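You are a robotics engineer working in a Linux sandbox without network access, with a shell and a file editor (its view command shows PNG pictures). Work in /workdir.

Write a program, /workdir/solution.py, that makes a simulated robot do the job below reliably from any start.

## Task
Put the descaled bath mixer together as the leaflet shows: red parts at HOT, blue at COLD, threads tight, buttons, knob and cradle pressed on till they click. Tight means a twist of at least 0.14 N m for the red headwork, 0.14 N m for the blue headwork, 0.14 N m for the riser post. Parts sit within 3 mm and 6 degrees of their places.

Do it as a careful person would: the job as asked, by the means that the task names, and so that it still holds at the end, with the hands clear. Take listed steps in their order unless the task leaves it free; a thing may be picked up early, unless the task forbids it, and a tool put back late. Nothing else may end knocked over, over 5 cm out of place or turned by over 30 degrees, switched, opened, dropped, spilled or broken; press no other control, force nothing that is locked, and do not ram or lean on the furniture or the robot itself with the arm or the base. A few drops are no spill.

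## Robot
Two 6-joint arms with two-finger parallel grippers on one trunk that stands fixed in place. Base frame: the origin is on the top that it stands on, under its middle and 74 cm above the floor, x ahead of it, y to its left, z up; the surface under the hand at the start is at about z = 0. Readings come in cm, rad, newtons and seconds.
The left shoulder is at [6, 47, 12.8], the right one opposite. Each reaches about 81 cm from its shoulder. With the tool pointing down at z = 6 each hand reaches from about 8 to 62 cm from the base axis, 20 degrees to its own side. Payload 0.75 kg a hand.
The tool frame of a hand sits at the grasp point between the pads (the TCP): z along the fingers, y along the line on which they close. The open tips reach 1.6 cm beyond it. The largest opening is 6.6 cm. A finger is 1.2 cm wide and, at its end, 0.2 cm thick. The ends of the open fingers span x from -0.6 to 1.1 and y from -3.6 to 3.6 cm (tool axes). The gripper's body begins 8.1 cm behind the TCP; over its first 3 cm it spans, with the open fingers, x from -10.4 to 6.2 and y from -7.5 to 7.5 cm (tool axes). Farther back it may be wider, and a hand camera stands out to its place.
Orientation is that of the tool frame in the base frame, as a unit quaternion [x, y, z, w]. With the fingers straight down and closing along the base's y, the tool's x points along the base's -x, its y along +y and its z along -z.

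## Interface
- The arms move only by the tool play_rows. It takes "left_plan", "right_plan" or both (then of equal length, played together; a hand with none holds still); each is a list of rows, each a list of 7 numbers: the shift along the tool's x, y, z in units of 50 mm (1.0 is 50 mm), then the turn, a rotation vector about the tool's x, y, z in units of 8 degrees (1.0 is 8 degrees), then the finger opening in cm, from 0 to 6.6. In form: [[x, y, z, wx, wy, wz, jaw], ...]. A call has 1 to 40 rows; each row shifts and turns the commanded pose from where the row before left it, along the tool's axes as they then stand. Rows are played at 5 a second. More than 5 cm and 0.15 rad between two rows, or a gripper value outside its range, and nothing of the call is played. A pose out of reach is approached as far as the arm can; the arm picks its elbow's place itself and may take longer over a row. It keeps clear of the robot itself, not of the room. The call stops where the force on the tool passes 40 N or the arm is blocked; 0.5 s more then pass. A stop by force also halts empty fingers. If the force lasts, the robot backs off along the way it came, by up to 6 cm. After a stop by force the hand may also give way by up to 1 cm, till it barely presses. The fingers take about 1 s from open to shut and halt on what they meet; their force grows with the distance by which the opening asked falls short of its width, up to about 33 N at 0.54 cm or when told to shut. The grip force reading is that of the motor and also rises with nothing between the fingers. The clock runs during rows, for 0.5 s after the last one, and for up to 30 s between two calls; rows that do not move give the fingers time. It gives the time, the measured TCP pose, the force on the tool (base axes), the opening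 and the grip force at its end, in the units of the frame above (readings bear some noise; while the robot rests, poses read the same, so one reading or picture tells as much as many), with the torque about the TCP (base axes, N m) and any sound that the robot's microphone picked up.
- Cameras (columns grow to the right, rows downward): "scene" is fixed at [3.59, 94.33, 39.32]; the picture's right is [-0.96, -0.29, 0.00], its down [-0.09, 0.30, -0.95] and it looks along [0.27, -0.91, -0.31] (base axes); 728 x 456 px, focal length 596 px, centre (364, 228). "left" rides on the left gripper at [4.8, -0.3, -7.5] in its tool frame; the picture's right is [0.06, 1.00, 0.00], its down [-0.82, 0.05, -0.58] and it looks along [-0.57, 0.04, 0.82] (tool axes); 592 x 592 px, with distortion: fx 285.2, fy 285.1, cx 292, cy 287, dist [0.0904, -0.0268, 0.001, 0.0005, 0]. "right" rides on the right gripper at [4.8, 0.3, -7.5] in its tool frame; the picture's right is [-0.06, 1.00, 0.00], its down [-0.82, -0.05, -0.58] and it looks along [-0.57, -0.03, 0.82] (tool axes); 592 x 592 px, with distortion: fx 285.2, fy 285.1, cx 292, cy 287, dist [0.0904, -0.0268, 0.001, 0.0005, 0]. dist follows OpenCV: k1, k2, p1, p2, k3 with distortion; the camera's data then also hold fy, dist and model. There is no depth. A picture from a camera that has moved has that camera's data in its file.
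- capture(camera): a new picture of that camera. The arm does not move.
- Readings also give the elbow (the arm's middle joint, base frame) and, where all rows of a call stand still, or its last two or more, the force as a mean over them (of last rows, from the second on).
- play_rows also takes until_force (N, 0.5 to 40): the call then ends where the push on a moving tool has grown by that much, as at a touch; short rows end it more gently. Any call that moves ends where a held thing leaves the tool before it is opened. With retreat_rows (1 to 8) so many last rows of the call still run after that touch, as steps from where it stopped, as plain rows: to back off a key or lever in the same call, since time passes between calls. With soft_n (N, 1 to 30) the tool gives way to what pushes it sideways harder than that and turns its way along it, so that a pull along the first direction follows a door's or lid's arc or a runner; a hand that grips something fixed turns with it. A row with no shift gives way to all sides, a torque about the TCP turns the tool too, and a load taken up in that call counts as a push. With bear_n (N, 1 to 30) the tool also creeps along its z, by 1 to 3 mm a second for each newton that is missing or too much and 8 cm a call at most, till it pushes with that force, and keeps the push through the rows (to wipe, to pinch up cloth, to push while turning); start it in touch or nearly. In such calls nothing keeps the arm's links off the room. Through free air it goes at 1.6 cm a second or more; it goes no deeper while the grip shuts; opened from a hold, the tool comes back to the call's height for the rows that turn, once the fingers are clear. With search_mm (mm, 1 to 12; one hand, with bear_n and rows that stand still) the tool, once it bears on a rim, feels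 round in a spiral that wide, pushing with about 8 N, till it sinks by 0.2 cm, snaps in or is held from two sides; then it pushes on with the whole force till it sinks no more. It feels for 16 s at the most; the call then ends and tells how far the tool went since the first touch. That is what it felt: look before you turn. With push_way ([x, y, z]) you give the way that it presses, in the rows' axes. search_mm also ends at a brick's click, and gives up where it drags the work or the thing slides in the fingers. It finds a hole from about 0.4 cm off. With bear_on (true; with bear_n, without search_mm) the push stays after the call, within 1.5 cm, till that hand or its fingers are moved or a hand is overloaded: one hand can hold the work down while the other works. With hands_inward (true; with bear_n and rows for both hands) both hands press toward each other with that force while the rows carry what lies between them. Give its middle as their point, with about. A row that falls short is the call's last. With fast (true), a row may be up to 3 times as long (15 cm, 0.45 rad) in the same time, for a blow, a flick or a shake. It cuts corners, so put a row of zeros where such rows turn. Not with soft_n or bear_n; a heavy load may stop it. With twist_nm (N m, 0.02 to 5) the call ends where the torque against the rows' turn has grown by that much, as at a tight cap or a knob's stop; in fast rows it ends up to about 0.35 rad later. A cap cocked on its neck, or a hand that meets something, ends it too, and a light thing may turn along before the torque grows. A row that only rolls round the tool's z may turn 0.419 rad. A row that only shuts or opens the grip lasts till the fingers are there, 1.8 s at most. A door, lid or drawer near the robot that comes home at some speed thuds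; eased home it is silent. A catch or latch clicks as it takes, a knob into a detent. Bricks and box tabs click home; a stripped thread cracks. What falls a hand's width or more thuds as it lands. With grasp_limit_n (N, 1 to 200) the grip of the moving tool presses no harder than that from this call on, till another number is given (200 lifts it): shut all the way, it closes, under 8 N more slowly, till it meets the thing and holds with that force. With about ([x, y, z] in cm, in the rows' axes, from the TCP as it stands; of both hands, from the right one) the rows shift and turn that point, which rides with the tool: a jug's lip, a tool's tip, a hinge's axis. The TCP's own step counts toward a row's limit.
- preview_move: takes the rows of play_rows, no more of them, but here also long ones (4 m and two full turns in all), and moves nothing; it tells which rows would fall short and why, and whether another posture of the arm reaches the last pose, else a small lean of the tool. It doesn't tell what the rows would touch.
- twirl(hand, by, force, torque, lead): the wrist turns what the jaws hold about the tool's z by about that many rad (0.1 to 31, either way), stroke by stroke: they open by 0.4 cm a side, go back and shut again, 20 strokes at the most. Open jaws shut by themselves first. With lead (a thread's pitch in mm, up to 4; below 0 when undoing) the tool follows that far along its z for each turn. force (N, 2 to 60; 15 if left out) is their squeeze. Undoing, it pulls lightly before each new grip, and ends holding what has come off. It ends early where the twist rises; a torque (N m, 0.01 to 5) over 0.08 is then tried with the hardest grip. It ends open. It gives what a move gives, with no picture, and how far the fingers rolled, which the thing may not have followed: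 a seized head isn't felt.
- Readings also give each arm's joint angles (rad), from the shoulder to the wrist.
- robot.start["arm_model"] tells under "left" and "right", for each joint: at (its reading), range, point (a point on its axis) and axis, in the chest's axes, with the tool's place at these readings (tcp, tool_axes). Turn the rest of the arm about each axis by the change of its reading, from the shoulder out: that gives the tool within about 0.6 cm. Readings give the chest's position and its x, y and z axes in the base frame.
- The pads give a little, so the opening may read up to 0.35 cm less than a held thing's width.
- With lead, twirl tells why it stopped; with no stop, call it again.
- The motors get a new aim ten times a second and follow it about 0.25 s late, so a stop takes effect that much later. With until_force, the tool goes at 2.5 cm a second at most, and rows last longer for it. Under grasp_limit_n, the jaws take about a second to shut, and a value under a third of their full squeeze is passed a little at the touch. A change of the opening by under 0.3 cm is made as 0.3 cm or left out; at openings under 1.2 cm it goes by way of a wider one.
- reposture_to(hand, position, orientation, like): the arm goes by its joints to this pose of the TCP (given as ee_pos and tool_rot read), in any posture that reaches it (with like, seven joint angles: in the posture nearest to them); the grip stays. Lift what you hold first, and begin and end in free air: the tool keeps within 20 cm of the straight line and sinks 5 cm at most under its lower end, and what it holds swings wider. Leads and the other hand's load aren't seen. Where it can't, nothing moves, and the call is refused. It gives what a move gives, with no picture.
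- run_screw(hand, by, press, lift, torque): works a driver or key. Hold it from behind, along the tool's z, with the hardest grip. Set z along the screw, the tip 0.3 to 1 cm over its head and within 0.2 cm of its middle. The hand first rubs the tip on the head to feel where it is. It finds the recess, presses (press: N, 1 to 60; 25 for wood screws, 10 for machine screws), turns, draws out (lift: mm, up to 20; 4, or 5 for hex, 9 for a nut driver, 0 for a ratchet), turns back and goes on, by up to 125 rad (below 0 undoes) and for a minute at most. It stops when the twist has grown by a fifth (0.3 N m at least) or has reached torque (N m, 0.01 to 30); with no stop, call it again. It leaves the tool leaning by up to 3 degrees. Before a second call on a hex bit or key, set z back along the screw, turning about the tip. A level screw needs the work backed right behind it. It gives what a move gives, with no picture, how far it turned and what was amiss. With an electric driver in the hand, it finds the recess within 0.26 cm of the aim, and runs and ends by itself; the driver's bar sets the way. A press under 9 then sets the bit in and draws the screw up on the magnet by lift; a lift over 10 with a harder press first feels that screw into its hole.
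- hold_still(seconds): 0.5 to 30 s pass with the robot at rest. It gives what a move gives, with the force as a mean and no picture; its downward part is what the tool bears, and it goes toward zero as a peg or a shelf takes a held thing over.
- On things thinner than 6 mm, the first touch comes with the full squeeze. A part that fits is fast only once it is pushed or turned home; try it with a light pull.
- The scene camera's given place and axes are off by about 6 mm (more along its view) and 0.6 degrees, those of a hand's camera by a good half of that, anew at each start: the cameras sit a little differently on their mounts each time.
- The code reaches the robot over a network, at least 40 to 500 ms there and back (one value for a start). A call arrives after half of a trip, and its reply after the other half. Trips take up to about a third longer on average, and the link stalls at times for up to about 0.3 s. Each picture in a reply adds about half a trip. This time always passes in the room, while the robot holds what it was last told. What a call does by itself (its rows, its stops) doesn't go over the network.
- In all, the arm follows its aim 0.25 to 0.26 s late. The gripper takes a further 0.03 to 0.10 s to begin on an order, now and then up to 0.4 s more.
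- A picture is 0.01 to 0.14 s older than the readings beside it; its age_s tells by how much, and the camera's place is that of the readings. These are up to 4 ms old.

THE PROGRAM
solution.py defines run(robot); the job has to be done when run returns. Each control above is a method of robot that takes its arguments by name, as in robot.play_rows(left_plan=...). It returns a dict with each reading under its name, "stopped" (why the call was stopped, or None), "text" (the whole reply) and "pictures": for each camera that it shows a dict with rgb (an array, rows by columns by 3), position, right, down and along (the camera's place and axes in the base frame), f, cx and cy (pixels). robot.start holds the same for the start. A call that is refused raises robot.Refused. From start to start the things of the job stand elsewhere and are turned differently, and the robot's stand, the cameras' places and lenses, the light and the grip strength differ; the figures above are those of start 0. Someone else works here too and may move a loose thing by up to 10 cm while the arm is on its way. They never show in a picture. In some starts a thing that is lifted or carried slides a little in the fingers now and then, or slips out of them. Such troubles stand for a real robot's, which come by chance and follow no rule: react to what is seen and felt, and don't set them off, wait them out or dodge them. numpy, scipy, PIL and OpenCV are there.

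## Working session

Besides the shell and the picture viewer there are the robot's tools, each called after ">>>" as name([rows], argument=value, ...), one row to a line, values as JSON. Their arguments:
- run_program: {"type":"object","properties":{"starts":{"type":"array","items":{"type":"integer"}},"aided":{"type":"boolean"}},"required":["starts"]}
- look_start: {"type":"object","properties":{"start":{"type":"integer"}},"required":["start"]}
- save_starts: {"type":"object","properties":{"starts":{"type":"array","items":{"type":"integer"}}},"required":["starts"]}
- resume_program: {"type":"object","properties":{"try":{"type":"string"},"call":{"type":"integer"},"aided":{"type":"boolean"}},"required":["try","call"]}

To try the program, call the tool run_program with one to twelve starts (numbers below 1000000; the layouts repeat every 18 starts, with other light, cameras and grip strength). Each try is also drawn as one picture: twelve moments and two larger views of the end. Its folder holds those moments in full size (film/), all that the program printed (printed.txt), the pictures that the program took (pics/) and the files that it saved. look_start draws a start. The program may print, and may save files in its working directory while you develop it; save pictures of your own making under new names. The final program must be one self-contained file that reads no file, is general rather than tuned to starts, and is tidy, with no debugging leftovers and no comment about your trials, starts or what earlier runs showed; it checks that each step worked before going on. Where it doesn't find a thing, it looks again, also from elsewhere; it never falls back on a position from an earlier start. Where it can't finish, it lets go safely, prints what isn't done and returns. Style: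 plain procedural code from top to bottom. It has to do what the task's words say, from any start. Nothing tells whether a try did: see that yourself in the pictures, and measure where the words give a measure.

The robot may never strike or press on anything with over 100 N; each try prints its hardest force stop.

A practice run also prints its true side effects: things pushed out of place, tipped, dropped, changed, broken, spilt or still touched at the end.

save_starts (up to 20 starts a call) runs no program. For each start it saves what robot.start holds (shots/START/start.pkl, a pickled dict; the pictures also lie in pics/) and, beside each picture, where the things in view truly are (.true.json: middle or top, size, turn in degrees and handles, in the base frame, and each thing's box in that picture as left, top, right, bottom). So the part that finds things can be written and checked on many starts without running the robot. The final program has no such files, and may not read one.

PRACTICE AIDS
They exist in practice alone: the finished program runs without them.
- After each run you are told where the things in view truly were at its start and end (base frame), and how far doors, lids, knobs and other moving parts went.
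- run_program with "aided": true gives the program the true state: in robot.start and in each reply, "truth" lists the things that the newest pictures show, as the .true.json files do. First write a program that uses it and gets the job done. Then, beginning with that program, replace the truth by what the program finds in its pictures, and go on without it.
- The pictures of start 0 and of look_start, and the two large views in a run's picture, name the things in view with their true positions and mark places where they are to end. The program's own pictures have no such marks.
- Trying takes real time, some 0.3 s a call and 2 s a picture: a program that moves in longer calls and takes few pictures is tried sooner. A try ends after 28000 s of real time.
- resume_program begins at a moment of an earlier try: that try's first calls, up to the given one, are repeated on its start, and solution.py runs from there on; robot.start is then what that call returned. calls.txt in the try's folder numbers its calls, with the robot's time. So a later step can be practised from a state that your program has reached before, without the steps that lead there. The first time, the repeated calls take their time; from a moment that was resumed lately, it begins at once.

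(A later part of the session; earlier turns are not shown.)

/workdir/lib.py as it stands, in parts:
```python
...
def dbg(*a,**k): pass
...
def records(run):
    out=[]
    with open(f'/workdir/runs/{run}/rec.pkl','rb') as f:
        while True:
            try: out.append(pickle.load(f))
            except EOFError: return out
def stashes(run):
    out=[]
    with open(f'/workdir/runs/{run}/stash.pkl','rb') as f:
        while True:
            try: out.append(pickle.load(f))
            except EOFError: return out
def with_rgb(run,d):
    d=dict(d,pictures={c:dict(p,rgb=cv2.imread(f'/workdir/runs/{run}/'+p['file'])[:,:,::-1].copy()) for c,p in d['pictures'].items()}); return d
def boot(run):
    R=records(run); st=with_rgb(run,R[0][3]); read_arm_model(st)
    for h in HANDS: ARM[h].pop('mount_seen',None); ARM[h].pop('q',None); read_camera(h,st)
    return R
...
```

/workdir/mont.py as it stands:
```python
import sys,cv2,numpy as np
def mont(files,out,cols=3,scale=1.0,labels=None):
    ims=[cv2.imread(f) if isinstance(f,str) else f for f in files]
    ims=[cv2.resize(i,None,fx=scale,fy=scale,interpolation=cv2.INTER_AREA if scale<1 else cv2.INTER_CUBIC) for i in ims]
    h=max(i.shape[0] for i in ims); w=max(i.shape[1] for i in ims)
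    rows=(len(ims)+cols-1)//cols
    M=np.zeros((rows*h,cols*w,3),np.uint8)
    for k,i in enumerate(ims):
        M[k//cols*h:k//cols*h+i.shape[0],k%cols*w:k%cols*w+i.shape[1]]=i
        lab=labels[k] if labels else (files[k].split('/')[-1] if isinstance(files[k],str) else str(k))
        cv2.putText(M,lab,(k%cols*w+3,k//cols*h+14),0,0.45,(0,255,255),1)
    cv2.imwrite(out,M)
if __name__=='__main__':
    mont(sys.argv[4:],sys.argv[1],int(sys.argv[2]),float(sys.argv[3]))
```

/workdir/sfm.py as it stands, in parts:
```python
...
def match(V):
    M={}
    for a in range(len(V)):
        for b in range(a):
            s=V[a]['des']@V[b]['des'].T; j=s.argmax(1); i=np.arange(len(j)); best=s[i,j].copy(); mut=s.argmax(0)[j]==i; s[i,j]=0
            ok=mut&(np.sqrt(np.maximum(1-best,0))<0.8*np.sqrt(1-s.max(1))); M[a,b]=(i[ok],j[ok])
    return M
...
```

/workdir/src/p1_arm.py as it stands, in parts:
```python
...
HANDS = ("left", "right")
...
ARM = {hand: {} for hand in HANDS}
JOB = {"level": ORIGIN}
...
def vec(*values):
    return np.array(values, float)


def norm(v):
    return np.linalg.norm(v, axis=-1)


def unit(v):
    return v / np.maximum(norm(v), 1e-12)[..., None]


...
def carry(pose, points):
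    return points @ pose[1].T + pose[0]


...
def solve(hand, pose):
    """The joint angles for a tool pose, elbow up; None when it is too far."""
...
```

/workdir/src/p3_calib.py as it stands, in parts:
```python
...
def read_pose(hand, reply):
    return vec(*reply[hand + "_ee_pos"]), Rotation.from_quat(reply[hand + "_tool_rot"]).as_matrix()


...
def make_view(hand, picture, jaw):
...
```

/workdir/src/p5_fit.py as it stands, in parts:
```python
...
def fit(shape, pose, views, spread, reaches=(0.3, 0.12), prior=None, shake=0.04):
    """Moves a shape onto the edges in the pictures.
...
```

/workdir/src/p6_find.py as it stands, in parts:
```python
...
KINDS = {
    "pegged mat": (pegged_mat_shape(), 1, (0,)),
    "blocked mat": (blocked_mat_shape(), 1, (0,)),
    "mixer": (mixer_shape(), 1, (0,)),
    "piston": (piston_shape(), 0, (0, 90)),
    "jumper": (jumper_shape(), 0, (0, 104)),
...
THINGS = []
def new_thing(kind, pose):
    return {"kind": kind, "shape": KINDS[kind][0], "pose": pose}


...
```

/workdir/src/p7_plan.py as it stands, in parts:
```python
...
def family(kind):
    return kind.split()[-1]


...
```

```bash
cd /workdir && cat > t_fol.py <<'E'
import re,glob,sys,numpy as np
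np.set_printoptions(precision=1,suppress=True,linewidth=170)
for f in sorted(glob.glob(f'runs/{sys.argv[1]}_start*/dbg.txt')):
    D={'left':[],'right':[]}; L=open(f).read().splitlines()
    for i,l in enumerate(L):
        m=re.match(r'  \[\d+ \d+s\] follow (\w+) \[(.*)\] \[(.*)\]',l)
        if m and i+1<len(L):
            b=re.search(r'bring (\S+) .*\[(.*)\]$',L[i+1])
            if b and abs(np.fromstring(b[2],sep=' ')[2])<3.5 or 'at part' in L[i+1]: D[m[1]].append(np.r_[np.fromstring(m[2],sep=' '),np.fromstring(m[3],sep=' ')])
    for h,d in D.items():
        d=np.array(d); want=d[:,:6]-d[:,6:]; res=d[:,6:]; out=[]
        for j in range(5):
            s=''
            for sg in (1,-1):
                k=(sg*want[:,j]>4); s+=' %4.1f±%.1f'%(np.median(sg*res[k,j]),1.48*np.median(abs(res[k,j]-np.median(res[k,j])))) if k.sum()>3 else '    -    '
            out.append(s)
        print(f[9:17],h[0],len(d),' |'.join(out))
E
python3 t_fol.py 009; grep -A1 "follow" runs/009_start3/dbg.txt | grep -E "^ *\[(19[0-9]|20[0-3]) " | cut -c1-130
```

```text
start0/d l 76  -2.7±2.5 -0.6±2.8 |  0.0±2.7 -2.3±1.9 | -0.1±5.7  1.9±7.0 | -2.5±2.0 -0.6±4.4 |  1.9±4.0  0.1±5.5
start0/d r 37  -0.8±2.4    -     | -0.1±1.3  0.5±1.8 |  0.2±4.4    -     |  2.7±0.4  0.1±5.4 |    -      0.4±5.8
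start11/ l 70     -      0.1±1.0 | -1.2±4.3 -2.2±3.4 | -3.6±5.4  1.6±7.0 |  1.3±1.8 -4.3±4.1 |    -     -0.9±5.2
start11/ r 40  -2.8±3.1    -     |  2.1±3.6 -1.2±3.4 | -3.0±5.8  4.3±8.4 |    -     -1.1±4.7 |    -      0.8±4.3
start2/d l 66     -     -1.3±1.8 | -1.1±3.1  1.8±5.6 |  1.7±5.0  4.3±5.3 | -0.5±1.8  0.9±4.3 |  4.7±6.5  1.4±4.9
start2/d r 41  -2.8±2.6    -     |  0.7±2.1 -3.0±2.3 | -1.5±5.0    -     | -0.2±3.1 -0.2±1.0 |    -     -1.1±4.9
start3/d l 73  -1.1±3.3  0.6±1.6 | -0.8±4.2  3.3±0.4 | -2.0±5.0  0.8±5.4 |  3.3±4.0 -0.2±5.3 |    -     -1.4±4.3
start3/d r 38  -1.7±0.4    -     | -2.1±4.1 -0.7±3.6 | -3.8±6.4    -     |  4.0±3.6 -0.9±4.1 |    -     -0.2±6.8
start5/d l 67     -      0.2±2.1 | -1.2±2.5 -0.4±1.5 | -0.1±5.0    -     | -1.1±1.8  4.7±3.0 |    -      0.5±5.0
start5/d r 45     -     -0.3±1.4 | -0.8±2.8  2.4±2.1 | -0.8±4.7    -     | -0.6±4.4 -2.1±1.5 |    -     -0.5±4.1
start9/d l 84  -1.2±2.8    -     | -2.0±2.4 -2.6±4.1 | -2.7±3.4 -4.4±5.8 | -2.4±3.1  0.0±2.8 | -1.9±5.1 -1.3±3.4
start9/d r 31     -        -     |  0.6±3.8 -1.2±3.1 | -3.2±4.1    -     | -1.6±3.6 -0.4±1.2 |    -     -0.2±8.5
  [190 533s] follow left [  15.  104. -128.  -22.   -7.   27.] [-2.3  1.9 -4.3 -6.8 -3.1  8.4]
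[190 533s] bring 6.90 [-1.9  -2.6   0.69] 0.246 [-2.4  3.8 -0.5]
  [192 534s] follow left [  1. -10.  29.  14. -18. -17.] [-0.9 -3.   1.4  4.6  0.6 -5.2]
[192 534s] bring 6.55 [ 0.04 -0.01  0.53] 0.0892 [ 3.9 -7.4  0.2]
  [193 535s] follow left [  2.  -4.  13.  -8. -12.  13.] [ 1.1 -4.1  4.2 -5.4 -2.9 10.5]
[193 535s] bring 6.30 [-0.28  0.31  1.32] 0.0986 [ 1.2 -3.2 -2. ]
  [194 537s] follow left [  1.   8.   3.  12. -10. -21.] [  1.7   3.  -12.9   5.1   8.   -5.9]
[194 537s] bring 5.65 [2.31 0.03 4.25] 0.323 [ 0.2 -1.8  1.1]
  [195 538s] follow left [ -1.   1.  13.   3. -10.  -3.] [  1.2   1.3 -10.2   5.6   9.   -5. ]
[195 538s] bring 5.30 [1.97 0.6  2.73] 0.198 [-0.6  0.5  1.2]
  [196 540s] follow left [-0.  1.  5.  2. -9. -4.] [  0.6   1.2 -15.2   5.9  11.   -6.8]
[196 540s] bring 4.95 [ 2.23 -0.04  4.34] 0.287 [ 0.2 -1.5  1.8]
  [197 541s] follow left [  1.   1.  27.   0. -28.  -5.] [ 2.1  0.4 -7.5  3.3  4.2 -6.7]
[197 541s] bring 4.25 [2.2  0.26 2.45] 0.234 [ 0.6 -0.5  1.4]
  [198 543s] follow left [ -3.   3.  14.   6. -21.  -8.] [ -0.3   1.  -11.8   6.1   4.   -9.6]
[198 543s] bring 3.55 [ 1.87 -1.14  3.97] 0.502 [-0.6 -0.4  4.4]
  [199 545s] follow left [ -0.   5.  22.   2. -21.   1.] [-0.2  3.1 -7.4  5.1  3.2 -3.1]
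[199 545s] bring 2.85 [ 1.19 -0.6   0.93] 0.231 [-1.   1.3 -0.4]
  [200 546s] follow left [ -0.   5.  14.   5. -18. -18.] [ -0.5   3.8  -9.8   7.1   4.9 -15.8]
[200 546s] bring 2.15 [ 1.37 -0.83  1.33] 0.228 [ 0.7 -0.7  1.6]
  [201 548s] follow left [  0.   4.  13.   0. -18.   5.] [ -0.2   2.9 -12.1   4.1   6.8  -4.6]
[201 548s] bring 1.45 [ 1.29 -1.09  2.53] 0.226 [-0.4 -0.9  1.3]
  [202 549s] follow left [  1.   7.  16.   1. -20.  -3.] [  0.9   4.4 -11.5   1.3   5.8  -2.7]
[202 549s] bring 0.75 [ 1.36 -1.04  1.32] 0.118 [ 0.7 -1.4  0.8]
  [203 551s] follow left [ -0.  -2.  10.   4. -14. -10.] [-0.1 -0.  -8.2  4.3  1.7 -9.5]
[203 551s] bring 0.40 [ 1.65 -1.1   2.78] 0.424 [ 2.1 -6.2  0.1]
```

```bash
cd /workdir && python3 - <<'E'
from lib import *
np.set_printoptions(precision=1,suppress=True,linewidth=200)
R=boot('009_start3'); h='right'
for n,name,k,d,w in R[186:200]:
    if name=='capture': continue
    out=[]
    for h in HANDS:
        q=solve(h,read_pose(h,d)); j=vec(*d[h+'_joint angles'])[ARM[h]['used']]*ARM[h]['signs']
        out+=[d[h+'_tool_rot'],1000*(q-j)]
    print(n,*out,d['right_ee_pos'],d['right_joint angles'])
E
grep -n "def read_pose" -A4 src/p3_calib.py; grep -n "def make_view" -A22 src/p3_calib.py
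```

```text
186 [0.353, 0.899, 0.097, -0.243] [-0.9 -0.1 -0.1  0.8 -1.  -1. ] [0.003, 1.0, 0.004, -0.002] [ 0.1  0.5 -1.  -0.7  1.6  4.2] [21.76, -46.03, 23.97] [0.051, -0.667, 0.0, 2.108, 0.009, 1.703, 0.054]
187 [0.354, 0.897, 0.097, -0.245] [-0.2  0.3  0.4 -1.2 -0.7  0.1] [0.003, 1.0, 0.004, -0.002] [ 0.1  0.5 -1.  -0.7  1.6  4.2] [21.76, -46.03, 23.97] [0.051, -0.667, 0.0, 2.108, 0.009, 1.703, 0.054]
188 [0.888, -0.382, 0.242, 0.082] [ 1.5  0.5 -1.3 -0.4  0.4 -1.3] [0.003, 1.0, 0.004, -0.002] [ 2.1  0.5 -1.  -0.7  1.6  4.2] [21.76, -46.03, 23.97] [0.049, -0.667, 0.0, 2.108, 0.009, 1.703, 0.054]
190 [0.885, -0.383, 0.248, 0.095] [ 0.8  0.  -0.6 -3.   0.5  1.7] [0.003, 1.0, 0.004, -0.002] [ 2.1  0.5 -1.  -0.7  1.6  4.2] [21.76, -46.03, 23.97] [0.049, -0.667, 0.0, 2.108, 0.009, 1.703, 0.054]
192 [0.886, -0.378, 0.251, 0.092] [-0.4  2.3 -5.1 -0.8  3.7 -0.6] [0.003, 1.0, 0.004, -0.002] [ 2.1  0.5 -1.  -0.7  1.6  4.2] [21.76, -46.03, 23.97] [0.049, -0.667, 0.0, 2.108, 0.009, 1.703, 0.054]
193 [0.884, -0.383, 0.25, 0.094] [-0.4 -1.8  2.8 -1.5 -2.9  0.4] [0.003, 1.0, 0.004, -0.002] [ 2.1  0.5 -1.  -0.7  1.6  4.2] [21.76, -46.03, 23.97] [0.049, -0.667, 0.0, 2.108, 0.009, 1.703, 0.054]
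194 [0.887, -0.376, 0.252, 0.092] [ 0.6 -0.3 -1.1  0.   1.4 -1.1] [0.003, 1.0, 0.004, -0.002] [ 2.1  0.5 -1.  -0.7  1.6  4.2] [21.76, -46.03, 23.97] [0.049, -0.667, 0.0, 2.108, 0.009, 1.703, 0.054]
195 [0.887, -0.377, 0.251, 0.09] [-0.2  1.  -1.9 -0.7  1.5  2.3] [0.003, 1.0, 0.004, -0.002] [ 2.1  0.5 -1.  -0.7  1.6  4.2] [21.76, -46.03, 23.97] [0.049, -0.667, 0.0, 2.108, 0.009, 1.703, 0.054]
196 [0.887, -0.376, 0.252, 0.091] [-0.4  0.3 -0.7  1.  -0.4 -1.1] [0.003, 1.0, 0.004, -0.002] [ 2.1  0.5 -1.  -0.7  1.6  4.2] [21.76, -46.03, 23.97] [0.049, -0.667, 0.0, 2.108, 0.009, 1.703, 0.054]
197 [0.887, -0.376, 0.251, 0.092] [ 0.9 -0.6  0.6 -3.7 -0.5  0.6] [0.003, 1.0, 0.004, -0.002] [ 2.1  0.5 -0.6 -0.7  1.3  4.1] [21.76, -46.03, 23.96] [0.049, -0.667, 0.0, 2.108, 0.009, 1.703, 0.054]
198 [0.886, -0.376, 0.253, 0.093] [ 0.4 -0.2 -0.1 -1.6  1.5 -0.8] [0.003, 1.0, 0.004, -0.002] [ 2.1  0.5 -0.6 -0.7  1.3  4.1] [21.76, -46.03, 23.96] [0.049, -0.667, 0.0, 2.108, 0.009, 1.703, 0.054]
199 [0.886, -0.38, 0.251, 0.091] [ 0.2  0.3  0.9 -0.8 -0.9  0.3] [0.003, 1.0, 0.004, -0.002] [ 2.1  0.5 -0.6 -0.7  1.3  4.1] [21.76, -46.03, 23.96] [0.049, -0.667, 0.0, 2.108, 0.009, 1.703, 0.054]
11:def read_pose(hand, reply):
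12-    return vec(*reply[hand + "_ee_pos"]), Rotation.from_quat(reply[hand + "_tool_rot"]).as_matrix()
13-
14-
15-def picture_pose(picture):
32:def make_view(hand, picture, jaw):
33-    arm = ARM[hand]
34-    view = {"hand": hand, "jaw": jaw, "play": arm["play"].copy(),
35-            "q": solve(hand, chain(picture_pose(picture), inverse(arm["mount"]))),
36-            "rgb": cv2.remap(picture["rgb"], *arm["maps"], cv2.INTER_CUBIC, borderMode=cv2.BORDER_REPLICATE)}
37-    view["camera"] = expected_camera(view)
38-    return view
39-
40-
41-def expected_camera(view):
42-    return chain(true_tool(view["hand"], view["q"], view["play"]), camera_mount(view["hand"]))
43-
44-
45-def project(view, points):
46-    """Pixels and depths of points that are given in the camera's frame."""
47-    arm = ARM[view["hand"]]
48-    depth = np.maximum(points[..., 2], 0.5)
49-    return arm["f"] * points[..., :2] / depth[..., None] + arm["centre"], depth
50-
51-
52-def sight(view, pixels):
53-    """The directions in which pixels look, in the base frame."""
54-    arm = ARM[view["hand"]]
```

```bash
cd /workdir && cat > t_bias.py <<'E'
from lib import *
from collections import defaultdict
import re
B=defaultdict(list)
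for s in (0,2,3,5,9,11):
    run=f'009_start{s}'; R={r[0]:r for r in boot(run)}
    ns={int(m[1]):m[2] for m in re.finditer(r'\[(\d+) \d+s\] loose ([a-z ]+) \[.*\[0\.[5-9]',open(f'runs/{run}/dbg.txt').read())}
    for n,kind,k in stashes(run):
        if n not in ns: continue
        h=k['hand']; ARM[h]['play']=k['play']; JOB['level']=k['level']; ARM[h]['cal']=k['cal'][h]
        v=make_view(h,with_rgb(run,R[n][3])['pictures'][h],k['jaw']); THINGS[:]=[new_thing(a,p) for a,p in k['things'] if a in KINDS]
        th=min([t for t in THINGS if t['kind']==ns[n]],key=lambda t:norm(t['pose'][0]-v['camera'][0]))
        p,e,_=fit(th['shape'],th['pose'],[v],[.5,.5,.5,.01,.01,.05],(.5,.25,.1,.08))
        c=th['shape']['centres'].mean(0); d=carry(p,c)-carry(th['pose'],c); ray=carry(p,c)-v['camera'][0]
        B[family(ns[n])].append((10*d@unit(ray),10*norm(d-unit(ray)*(d@unit(ray))),norm(ray)))
for k,b in B.items(): b=np.array(b); print(k,'depth',np.round(b[:,0],1),'side',np.round(b[:,1],1),'d',b[:,2].mean().round(1))
E
python3 t_bias.py
```

```text
piston depth [-3.7 -4.2 -4.6 -2.4 -3.5] side [1.2 1.5 1.3 0.5 1. ] d 14.2
jumper depth [-4.3 -4.4 -3.1  1.8 -2.5 -3.9 -6.1 -2.6 -3.5 -7.  -1.2] side [1.2 1.1 2.4 1.3 1.3 1.4 0.7 1.1 0.3 0.3 0.5] d 14.9
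headwork depth [-2.   0.  -0.4 -0.3 -2.  -0.  -0.7 -1.3  0.3  0.1  0.2  0.9] side [1.5 0.9 1.6 1.1 0.8 0.6 0.9 0.4 0.6 1.  0.2 0.9] d 13.7
shroud depth [-0.5 -0.8 -1.9 -1.3 -2.2 -0.9 -1.4 -1.1 -1.3 -2.5 -0.7  0.6] side [0.6 0.2 1.  0.4 1.4 1.6 1.4 0.5 0.8 0.8 1.2 1.2] d 13.6
handle depth [-2.4  0.  -2.7 -1.5 -0.7 -1.8 -1.9 -1.9 -2.6 -1.9  1.3 -1.8 -1.3 -1.5] side [0.7 4.  2.  0.6 0.9 0.9 0.4 1.  0.8 0.5 1.7 0.8 1.3 1.5] d 14.3
button depth [-0.4  0.  -1.9  1.3 -3.4  2.4 -0.5 -0.  -2.8 -3.8 -0.   0.2] side [1.5 4.1 0.5 0.3 1.3 1.2 0.9 2.  2.9 2.9 0.7 6.3] d 14.2
riser depth [-0.  -1.3 -1.7  1.1] side [0.8 0.6 0.5 1.6] d 14.6
cradle depth [-2.8  1.1 -1.4 -0.4 -1.7 -1.  -1.4] side [1.  4.7 0.3 0.8 0.5 0.6 0.8] d 12.9
handset depth [-0.5 -1.5  0.2 -0.7 -0.1  0.3] side [1.9 1.  0.4 1.3 2.  1.2] d 15.1
knob depth [-2.1 -1.6 -0.9 -4.5  2.2] side [1.5 1.  1.9 0.7 0.4] d 13.8
```

```bash
cd /workdir && df -h . | tail -1 && du -sh runs/009_start3 && grep -n "def survey_poses" -A16 src/p3_calib.py && sed -n 14,31p src/p3_calib.py && grep -n "def calibrate" -A42 src/p3_calib.py | tail -30; python3 - <<'E'
from lib import *
R=records('009_start3'); print([ (k,v) for k,v in R[328][3].items() if k in ('heard','stopped','sound')], [k for k in R[328][3] if 'left_' not in k and 'right_' not in k])
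for s in (0,2,11):
    for r in records(f'009_start{s}'):
        if 'heard' in r[3].get('text',''): print(s,r[0],r[3].get('heard'))
E
```

```text
/dev/vda        252G  3.0G   79G   4% /
143M	runs/009_start3
213:def survey_poses(hand):
214-    """Views over the hand's half of the table that also work all of its joints."""
215-    s = np.sign(ARM[hand]["shoulder"][1])
216-    return [camera_at(hand, vec(x, s * y, z), *np.radians([s * yaw, lean, s * side]))
217-            for x, y, z, yaw, lean, side in SURVEY]

def picture_pose(picture):
    axes = np.array([picture["right"], picture["down"], picture["along"]]).T
    return vec(*picture["position"]), Rotation.from_matrix(axes).as_matrix()


def read_camera(hand, start):
    picture = start["pictures"][hand]
    height, width = picture["rgb"].shape[:2]
    K = np.array([[picture["f"], 0, picture["cx"]], [0, picture.get("fy", picture["f"]), picture["cy"]], [0, 0, 1]])
    ideal = K.copy()
    ideal[1, 1] = K[0, 0]
    maps = cv2.initUndistortRectifyMap(K, vec(*picture.get("dist", [0] * 5)), None, ideal, (width, height), cv2.CV_32FC1)
    ARM[hand].update(
        mount=chain(inverse(read_pose(hand, start)), picture_pose(picture)), f=K[0, 0], centre=K[:2, 2], maps=maps,
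        inside=(maps[0] > 2) & (maps[0] < width - 3) & (maps[1] > 2) & (maps[1] < height - 3))


189:def calibrate(views):
190-    """Finds the arms' errors from what the pictures have in common; tells each picture's support."""
191-    for view in views:
192-        if "spots" not in view:
193-            find_features(view)
194-    matches = {(a, b): match_features(views[a], views[b]) for a in range(len(views)) for b in range(a)}
195-    for tolerance, rounds, widest in ((0.2, 16, 30), (0.015, 10, 6), (0.004, 8, 3)):
196-        tracks = link_features(views, matches, tolerance)
197-        if len(tracks) < 30:
198-            return np.zeros(len(views))
199-        support = adjust_bundle(views, tracks, rounds, widest)
200-        for hand in HANDS:
201-            if "mount_seen" not in ARM[hand]:
202-                sight_fingers(hand, [view for view in views if view["hand"] == hand])
203-    for view in views:
204-        del view["clear"]
205-    return support
206-
207-
208-SURVEY = ((13, 30, 29, 0, -5, 0), (19, 37, 27, -90, 5, 10), (27, 33, 30, 0, -12, -12), (37, 40, 28, -60, -5, 0),
209-          (41, 30, 29, 30, -15, 0), (40, 25, 27, 122, -5, -8), (29, 13, 28, 80, 0, 0), (21, 7, 29, 5, -8, 0),
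210-          (29, 13, 29, -65, -5, 5))
211-
212-
213-def survey_poses(hand):
214-    """Views over the hand's half of the table that also work all of its joints."""
215-    s = np.sign(ARM[hand]["shoulder"][1])
216-    return [camera_at(hand, vec(x, s * y, z), *np.radians([s * yaw, lean, s * side]))
217-            for x, y, z, yaw, lean, side in SURVEY]
[('stopped', None), ('heard', 'snap')] ['stopped', 'text', 'time', "left joints allow a turn about the tool's z of", 'chest position', 'chest axes', 'heard', 'truth', 'pictures']
0 262 thud
2 216 thud
2 320 snap
11 325 snap
11 373 snap
```

```bash
cd /workdir && wc -l src/*.py *.py && cat src/p1_arm.py src/p2_motion.py
```

```text
   189 src/p1_arm.py
   157 src/p2_motion.py
   217 src/p3_calib.py
   167 src/p4_shapes.py
   163 src/p5_fit.py
   287 src/p6_find.py
   212 src/p7_plan.py
   293 src/p8_job.py
    29 base0.py
    22 boot.py
    10 build.py
    15 crops.py
    29 crops2.py
    42 dev0.py
    21 devhook.py
    45 errm.py
    24 fr.py
    21 gt.py
    32 kin.py
    10 kin0.py
    92 lib.py
    21 m_dev.py
    25 m_fric.py
    27 m_survey.py
    14 mont.py
    75 refine.py
    87 sfm.py
  1717 solution.py
    16 t_bias.py
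     5 t_c.py
     7 t_cal.py
     9 t_cloud.py
    32 t_col.py
    43 t_col2.py
    27 t_e.py
    18 t_find.py
    16 t_fing.py
    14 t_fing2.py
    31 t_fing3.py
    17 t_fol.py
    15 t_force.py
    10 t_fr.py
    19 t_grip.py
    22 t_grp.py
    10 t_h.py
    15 t_leaf.py
    22 t_mat.py
    17 t_peg.py
    26 t_plan.py
    12 t_rect.py
     8 t_t.py
     6 t_v.py
    10 tab.py
  4470 total
"""Puts the bath mixer together with two arms and their hand cameras.

Lengths are in cm and angles in rad.  A pose is a pair (position, rotation matrix).
"""
from itertools import product

import cv2
import numpy as np
from scipy.linalg import block_diag
from scipy.spatial import cKDTree
from scipy.spatial.transform import Rotation

HANDS = ("left", "right")
OPEN = 6.6
UP = np.array([0.0, 0.0, 1.0])
EYE = np.eye(3)
DOWN = np.diag([-1.0, 1.0, -1.0])
ORIGIN = (np.zeros(3), EYE)
ARM = {hand: {} for hand in HANDS}
JOB = {"level": ORIGIN}


# ---------------------------------------------------------------- geometry

def vec(*values):
    return np.array(values, float)


def norm(v):
    return np.linalg.norm(v, axis=-1)


def unit(v):
    return v / np.maximum(norm(v), 1e-12)[..., None]


def rot_x(a):
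    c, s = np.cos(a), np.sin(a)
    return np.array([[1, 0, 0], [0, c, -s], [0, s, c]])


def rot_y(a):
    c, s = np.cos(a), np.sin(a)
    return np.array([[c, 0, s], [0, 1, 0], [-s, 0, c]])


def rot_z(a):
    c, s = np.cos(a), np.sin(a)
    return np.array([[c, -s, 0], [s, c, 0], [0, 0, 1]])


def rot(v):
    return cv2.Rodrigues(np.array(v, float))[0]


def rotvec(R):
    return Rotation.from_matrix(R).as_rotvec()


def swing(a, b):
    """The shortest rotation that takes direction a to direction b."""
    axis = np.cross(a, b)
    if norm(axis) < 1e-9:
        return EYE if a @ b > 0 else rot(np.pi * unit(np.cross(a, vec(0.6, 0.7, 0.4))))
    return rot(unit(axis) * np.arctan2(norm(axis), a @ b))


def angle(a, b):
    return np.arctan2(norm(np.cross(a, b)), a @ b)


def chain(a, b):
    return a[0] + a[1] @ b[0], a[1] @ b[1]


def inverse(a):
    return -a[1].T @ a[0], a[1].T


def carry(pose, points):
    return points @ pose[1].T + pose[0]


def local(pose, points):
    return (points - pose[0]) @ pose[1]


def shifted(pose, by):
    return pose[0] + by, pose[1]


def nudged(pose, step):
    return pose[0] + step[:3], rot(step[3:]) @ pose[1]


def gap(a, b):
    """The shift and the turn that lead from pose b to pose a."""
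    return np.r_[a[0] - b[0], rotvec(a[1] @ b[1].T)]


def lever(r):
    """Maps a shift and a turn about some point to those about a point r away from it."""
    A = np.eye(6)
    A[:3, 3:] = np.cross(EYE, r).T
    return A


# ---------------------------------------------------------------- the arms' kinematics

def read_arm_model(start):
    for hand in HANDS:
        model = start["arm_model"][hand]
        used = [j for j in range(7) if any(model["axis"][j])]
        frame, points, signs = ORIGIN, [], []
        for j, way in zip(used, (2, 1, 1, 2, 1, 2)):
            point, axis = vec(*model["point"][j]), unit(vec(*model["axis"][j]))
            points.append(carry(frame, point))
            signs.append(np.sign(frame[1][way] @ axis))
            back = rot(-axis * model["at"][j])
            frame = chain(frame, (point - back @ point, back))
        limits = np.array(model["range"])[used]
        ARM[hand].update(
            shoulder=vec(*start["chest position"]) + points[1], upper=(points[2] - points[1]) * vec(1, 0, 1),
            fore=norm(points[4] - points[2]), hand=norm(carry(frame, vec(*model["tcp"])) - points[4]),
            used=used, signs=vec(*signs), low=limits[:, 0], high=limits[:, 1],
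            cal=np.zeros(24), play=np.zeros(6), finger_shift=np.zeros(3))


def links(hand, q):
    """The tool's pose, and each joint's axis and a point on it."""
    arm = ARM[hand]
    waist = rot_z(q[0])
    elbow = arm["shoulder"] + waist @ rot_y(q[1]) @ arm["upper"]
    fore = waist @ rot_y(q[1] + q[2]) @ rot_z(q[3])
    wrist = elbow + arm["fore"] * fore[:, 2]
    R = fore @ rot_y(q[4]) @ rot_z(q[5])
    axes = np.array([UP, waist[:, 1], waist[:, 1], fore[:, 2], fore[:, 1], R[:, 2]])
    points = np.array([arm["shoulder"], arm["shoulder"], elbow, wrist, wrist, wrist])
    return (wrist + arm["hand"] * R[:, 2], R), axes, points


def forward(hand, q):
    return links(hand, q)[0]


def jacobian(hand, q, point=None):
    pose, axes, points = links(hand, q)
    return np.vstack([np.cross(axes, (pose[0] if point is None else point) - points).T, axes.T])


def solve(hand, pose):
    """The joint angles for a tool pose, elbow up; None when it is too far."""
    arm = ARM[hand]
    w = pose[0] - arm["hand"] * pose[1][:, 2] - arm["shoulder"]
    upper, fore = norm(arm["upper"]), arm["fore"]
    c = (w @ w - upper ** 2 - fore ** 2) / (2 * upper * fore)
    if abs(c) > 1:
        return None
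    bend, crank = np.arccos(c), np.arctan2(arm["upper"][0], arm["upper"][2])
    waist = np.arctan2(w[1], w[0])
    lift = np.arctan2(np.hypot(w[0], w[1]), w[2]) - np.arctan2(fore * np.sin(bend), upper + fore * c)
    M = (rot_z(waist) @ rot_y(lift + bend)).T @ pose[1]
    return vec(waist, lift - crank, bend + crank, np.arctan2(M[1, 2], M[0, 2]),
               np.arccos(np.clip(M[2, 2], -1, 1)), np.arctan2(M[2, 1], -M[2, 0]))


def weight_torques(hand, q):
    """Roughly what the arm's own weight loads each joint with, in N m."""
    pose, axes, points = links(hand, q)
    spots = np.array([0.3 * points[1] + 0.7 * points[2], 0.65 * points[2] + 0.35 * points[3],
                      0.15 * points[2] + 0.85 * points[3], carry(pose, vec(0, 0, -15)), carry(pose, vec(-1, 0, -10))])
    kilos = np.triu(np.ones((6, 5)), -1) * vec(0.8, 0.3, 0.4, 0.1, 0.6)
    moments = kilos @ spots - kilos.sum(1)[:, None] * points
    return 0.0981 * (moments[:, 0] * axes[:, 1] - moments[:, 1] * axes[:, 0])


def joint_error(hand, q, play):
    """How far the joints truly are from their readings: offset, sag under weight, and backlash."""
    cal = ARM[hand]["cal"]
    return cal[:6] + cal[6:12] * weight_torques(hand, q) + cal[12:18] * play


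def true_tool(hand, q, play):
    return chain(JOB["level"], forward(hand, q + joint_error(hand, q, play)))


def camera_mount(hand):
    arm = ARM[hand]
    return nudged(arm["mount"], arm["cal"][18:])


# ---------------------------------------------------------------- moving the arms
# The joints are soft and have friction: a joint only follows once its command is a band's width
# ahead of it.  "lag" is how far each command is ahead, and every move makes up for it.

STIFFNESS = vec(43, 265, 227, 10.4, 37, 10.4)


def friction(hand, q):
    """The middle and the half width of the band by which each command may lead its joint."""
    load = weight_torques(hand, q)
    return (vec(0, -2.9 * load[1], 0, 22 * load[3], 5 * load[4], 0) / 1000,
            vec(1.7, 8.5 + 1.7 * abs(load[1]), 5.5, 1.8, 3.0, 3.5) / 1000)


def take_readings(reply):
    for hand in HANDS:
        arm = ARM[hand]
        q = solve(hand, read_pose(hand, reply))
        joints = vec(*reply[hand + "_joint angles"])[arm["used"]] * arm["signs"]
        q = joints if q is None or abs(q - joints).max() > 0.02 else q
        arm["play"] = np.clip(arm["play"] + (q - arm.get("q", q)) / 0.003, -1, 1)
        arm.update(q=q, opening=reply[hand + "_opening"], force=vec(*reply[hand + "_ft_force"]),
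                   torque=vec(*reply[hand + "_torque"]))
    JOB["reply"] = reply
    JOB["clicked"] = JOB.get("clicked") or "click" in reply.get("text", "")
    extra = [l for l in reply.get("text", "").splitlines() if not l.startswith(("left_", "right_", "time", "chest"))]  #DEV
    extra and dbg("SAYS", " / ".join(extra)[:600])  #DEV


def tool(hand):
    """Where the tool truly is."""
    return true_tool(hand, ARM[hand]["q"], ARM[hand]["play"])


def joints_for(hand, pose):
    """The joint readings at which the tool truly is at this pose."""
    q = solve(hand, chain(inverse(JOB["level"]), pose))
    if q is None:
        return None
    return q - joint_error(hand, q - ARM[hand]["cal"][:6], ARM[hand]["play"])


def send(hand, aims, jaw=None, **options):
    """Plays a row for each commanded set of joint angles."""
    arm = ARM[hand]
    arm["jaw"] = arm["jaw"] if jaw is None else float(np.clip(jaw, 0, OPEN))
    last = commanded(hand)
    pose, rows = forward(hand, last), []
    for aim in aims:
        whole = gap(forward(hand, aim), pose)
        count = int(max(norm(whole[:3]) / 4.0, norm(whole[3:]) / 0.125)) + 1
        if abs(aim - last)[:5].max() < 1e-9:
            count = int(abs(aim - last)[5] / 0.3) + 1
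        for k in range(1, count + 1):
            new = forward(hand, last + (aim - last) * k / count)
            step = chain(inverse(pose), new)
            rows.append([*map(float, np.r_[step[0] / 5, np.degrees(rotvec(step[1])) / 8]), arm["jaw"]])
            pose = new
        last = aim
    for k in range(0, len(rows), 40):
        reply = JOB["robot"].play_rows(**{hand + "_plan": rows[k:k + 40]}, **options)
        take_readings(reply)
        if reply["stopped"]:
            dbg("stopped", reply["stopped"])  #DEV
            arm["lag"] = np.zeros(6)
            return False
    arm["lag"] = last - arm["q"] - friction(hand, arm["q"])[0]
    return True


def follow(hand, path, jaw=None, rest=1, free=True, least=0.0006, **options):
    """Takes the joints through a list of readings, making up for their friction."""
    arm = ARM[hand]
    at, aims = arm["q"].copy(), []
    side = np.clip(arm["lag"] / friction(hand, at)[1], -1, 1)
    moved = np.zeros(6, bool)
    for q in path:
        moves = abs(q - at) > least
        side, at, moved = np.where(moves, np.sign(q - at), side), np.where(moves, q, at), moved | moves
        middle, band = friction(hand, at)
        aims.append(at + middle + side * band)
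    start = arm["q"]
    done = send(hand, aims + aims[-1:] * rest, jaw, **options)
    dbg("follow", hand, np.round(1000 * (arm["q"] - start)), np.round(1000 * (arm["q"] - at), 1), level=2)  #DEV
    if done and free:
        went = moved & (abs(arm["q"] - start) > 0.0012) | (abs(arm["lag"]) > band) & (abs(arm["lag"]) < band + 0.02)
        arm["lag"] = np.where(went, np.where(moved, side, np.sign(arm["lag"])) * band, arm["lag"])
    return done


def joint_line(hand, start, end):
    count = 1
    while True:
        path = [start + (end - start) * k / count for k in range(count + 1)]
        poses = [forward(hand, q) for q in path]
        steps = np.array([gap(a, b) for a, b in zip(poses, poses[1:])])
        over = max(norm(steps[:, :3]).max() / 3.2, norm(steps[:, 3:]).max() / 0.11)
        if over <= 1:
            return path[1:]
        count = max(count + 1, int(count * over))


def straight_line(hand, start, end, step=1.5):
    """Joint readings along a straight line between two true poses; None where it leaves the arm's reach."""
    whole = gap(end, start)
    count = int(max(norm(whole[:3]) / step, norm(whole[3:]) / 0.08)) + 1
    path = [joints_for(hand, nudged(start, whole * k / count)) for k in range(1, count + 1)]
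    return None if any(q is None for q in path) else path


def commanded(hand):
    return ARM[hand]["q"] + friction(hand, ARM[hand]["q"])[0] + ARM[hand]["lag"]


def slide(hand, pose, step=1.0, **options):
    """Moves the tool straight to a pose; tells by how much it misses it."""
    path = straight_line(hand, tool(hand), pose, step)
    if path is not None:
        follow(hand, path, **options)
    return tool(hand)[0] - pose[0]


def push(hand, force, point):
    """Leans on what the tool touches at a point, by leading the joints as far as that force bends them."""
    q = ARM[hand]["q"]
    middle, band = friction(hand, q)
    torques = jacobian(hand, q, point + forward(hand, q)[0] - tool(hand)[0])[:3].T @ force / 100
    start, end = commanded(hand), q + middle + torques / STIFFNESS + band * np.tanh(torques / STIFFNESS / band)
    return send(hand, [start + (end - start) * min(k / 5, 1) for k in range(1, 8)])


def set_jaw(hand, opening, **options):
    send(hand, [commanded(hand)] * 2, opening, **options)


def look(hand):
    reply = JOB["robot"].capture(camera=hand)
    view = make_view(hand, reply["pictures"][hand], ARM[hand]["opening"])
    stash("view", tag="look" if THINGS else "survey", hand=hand, q=view["q"], play=view["play"], jaw=view["jaw"], grip=ARM[hand].get("grip"), held=ARM[hand]["held"] and ARM[hand]["held"]["kind"], things=[(t["kind"], t["pose"]) for t in THINGS], cal={h: ARM[h]["cal"] for h in HANDS}, level=JOB["level"])  #DEV
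    return view


def begin(robot):
    JOB["robot"] = robot
    read_arm_model(robot.start)
    take_readings(robot.start)
    for hand in HANDS:
        read_camera(hand, robot.start)
        ARM[hand].update(lag=np.zeros(6), jaw=min(OPEN, ARM[hand]["opening"]), held=None)


def camera_at(hand, place, yaw, lean=0.0, side=0.0):
    """The tool pose with the camera at a place, looking toward yaw, leaning up and sideways."""
    R = rot_z(yaw) @ rot_y(-lean) @ rot_x(side) @ DOWN
    return place - R @ ARM[hand]["mount"][0], R
```

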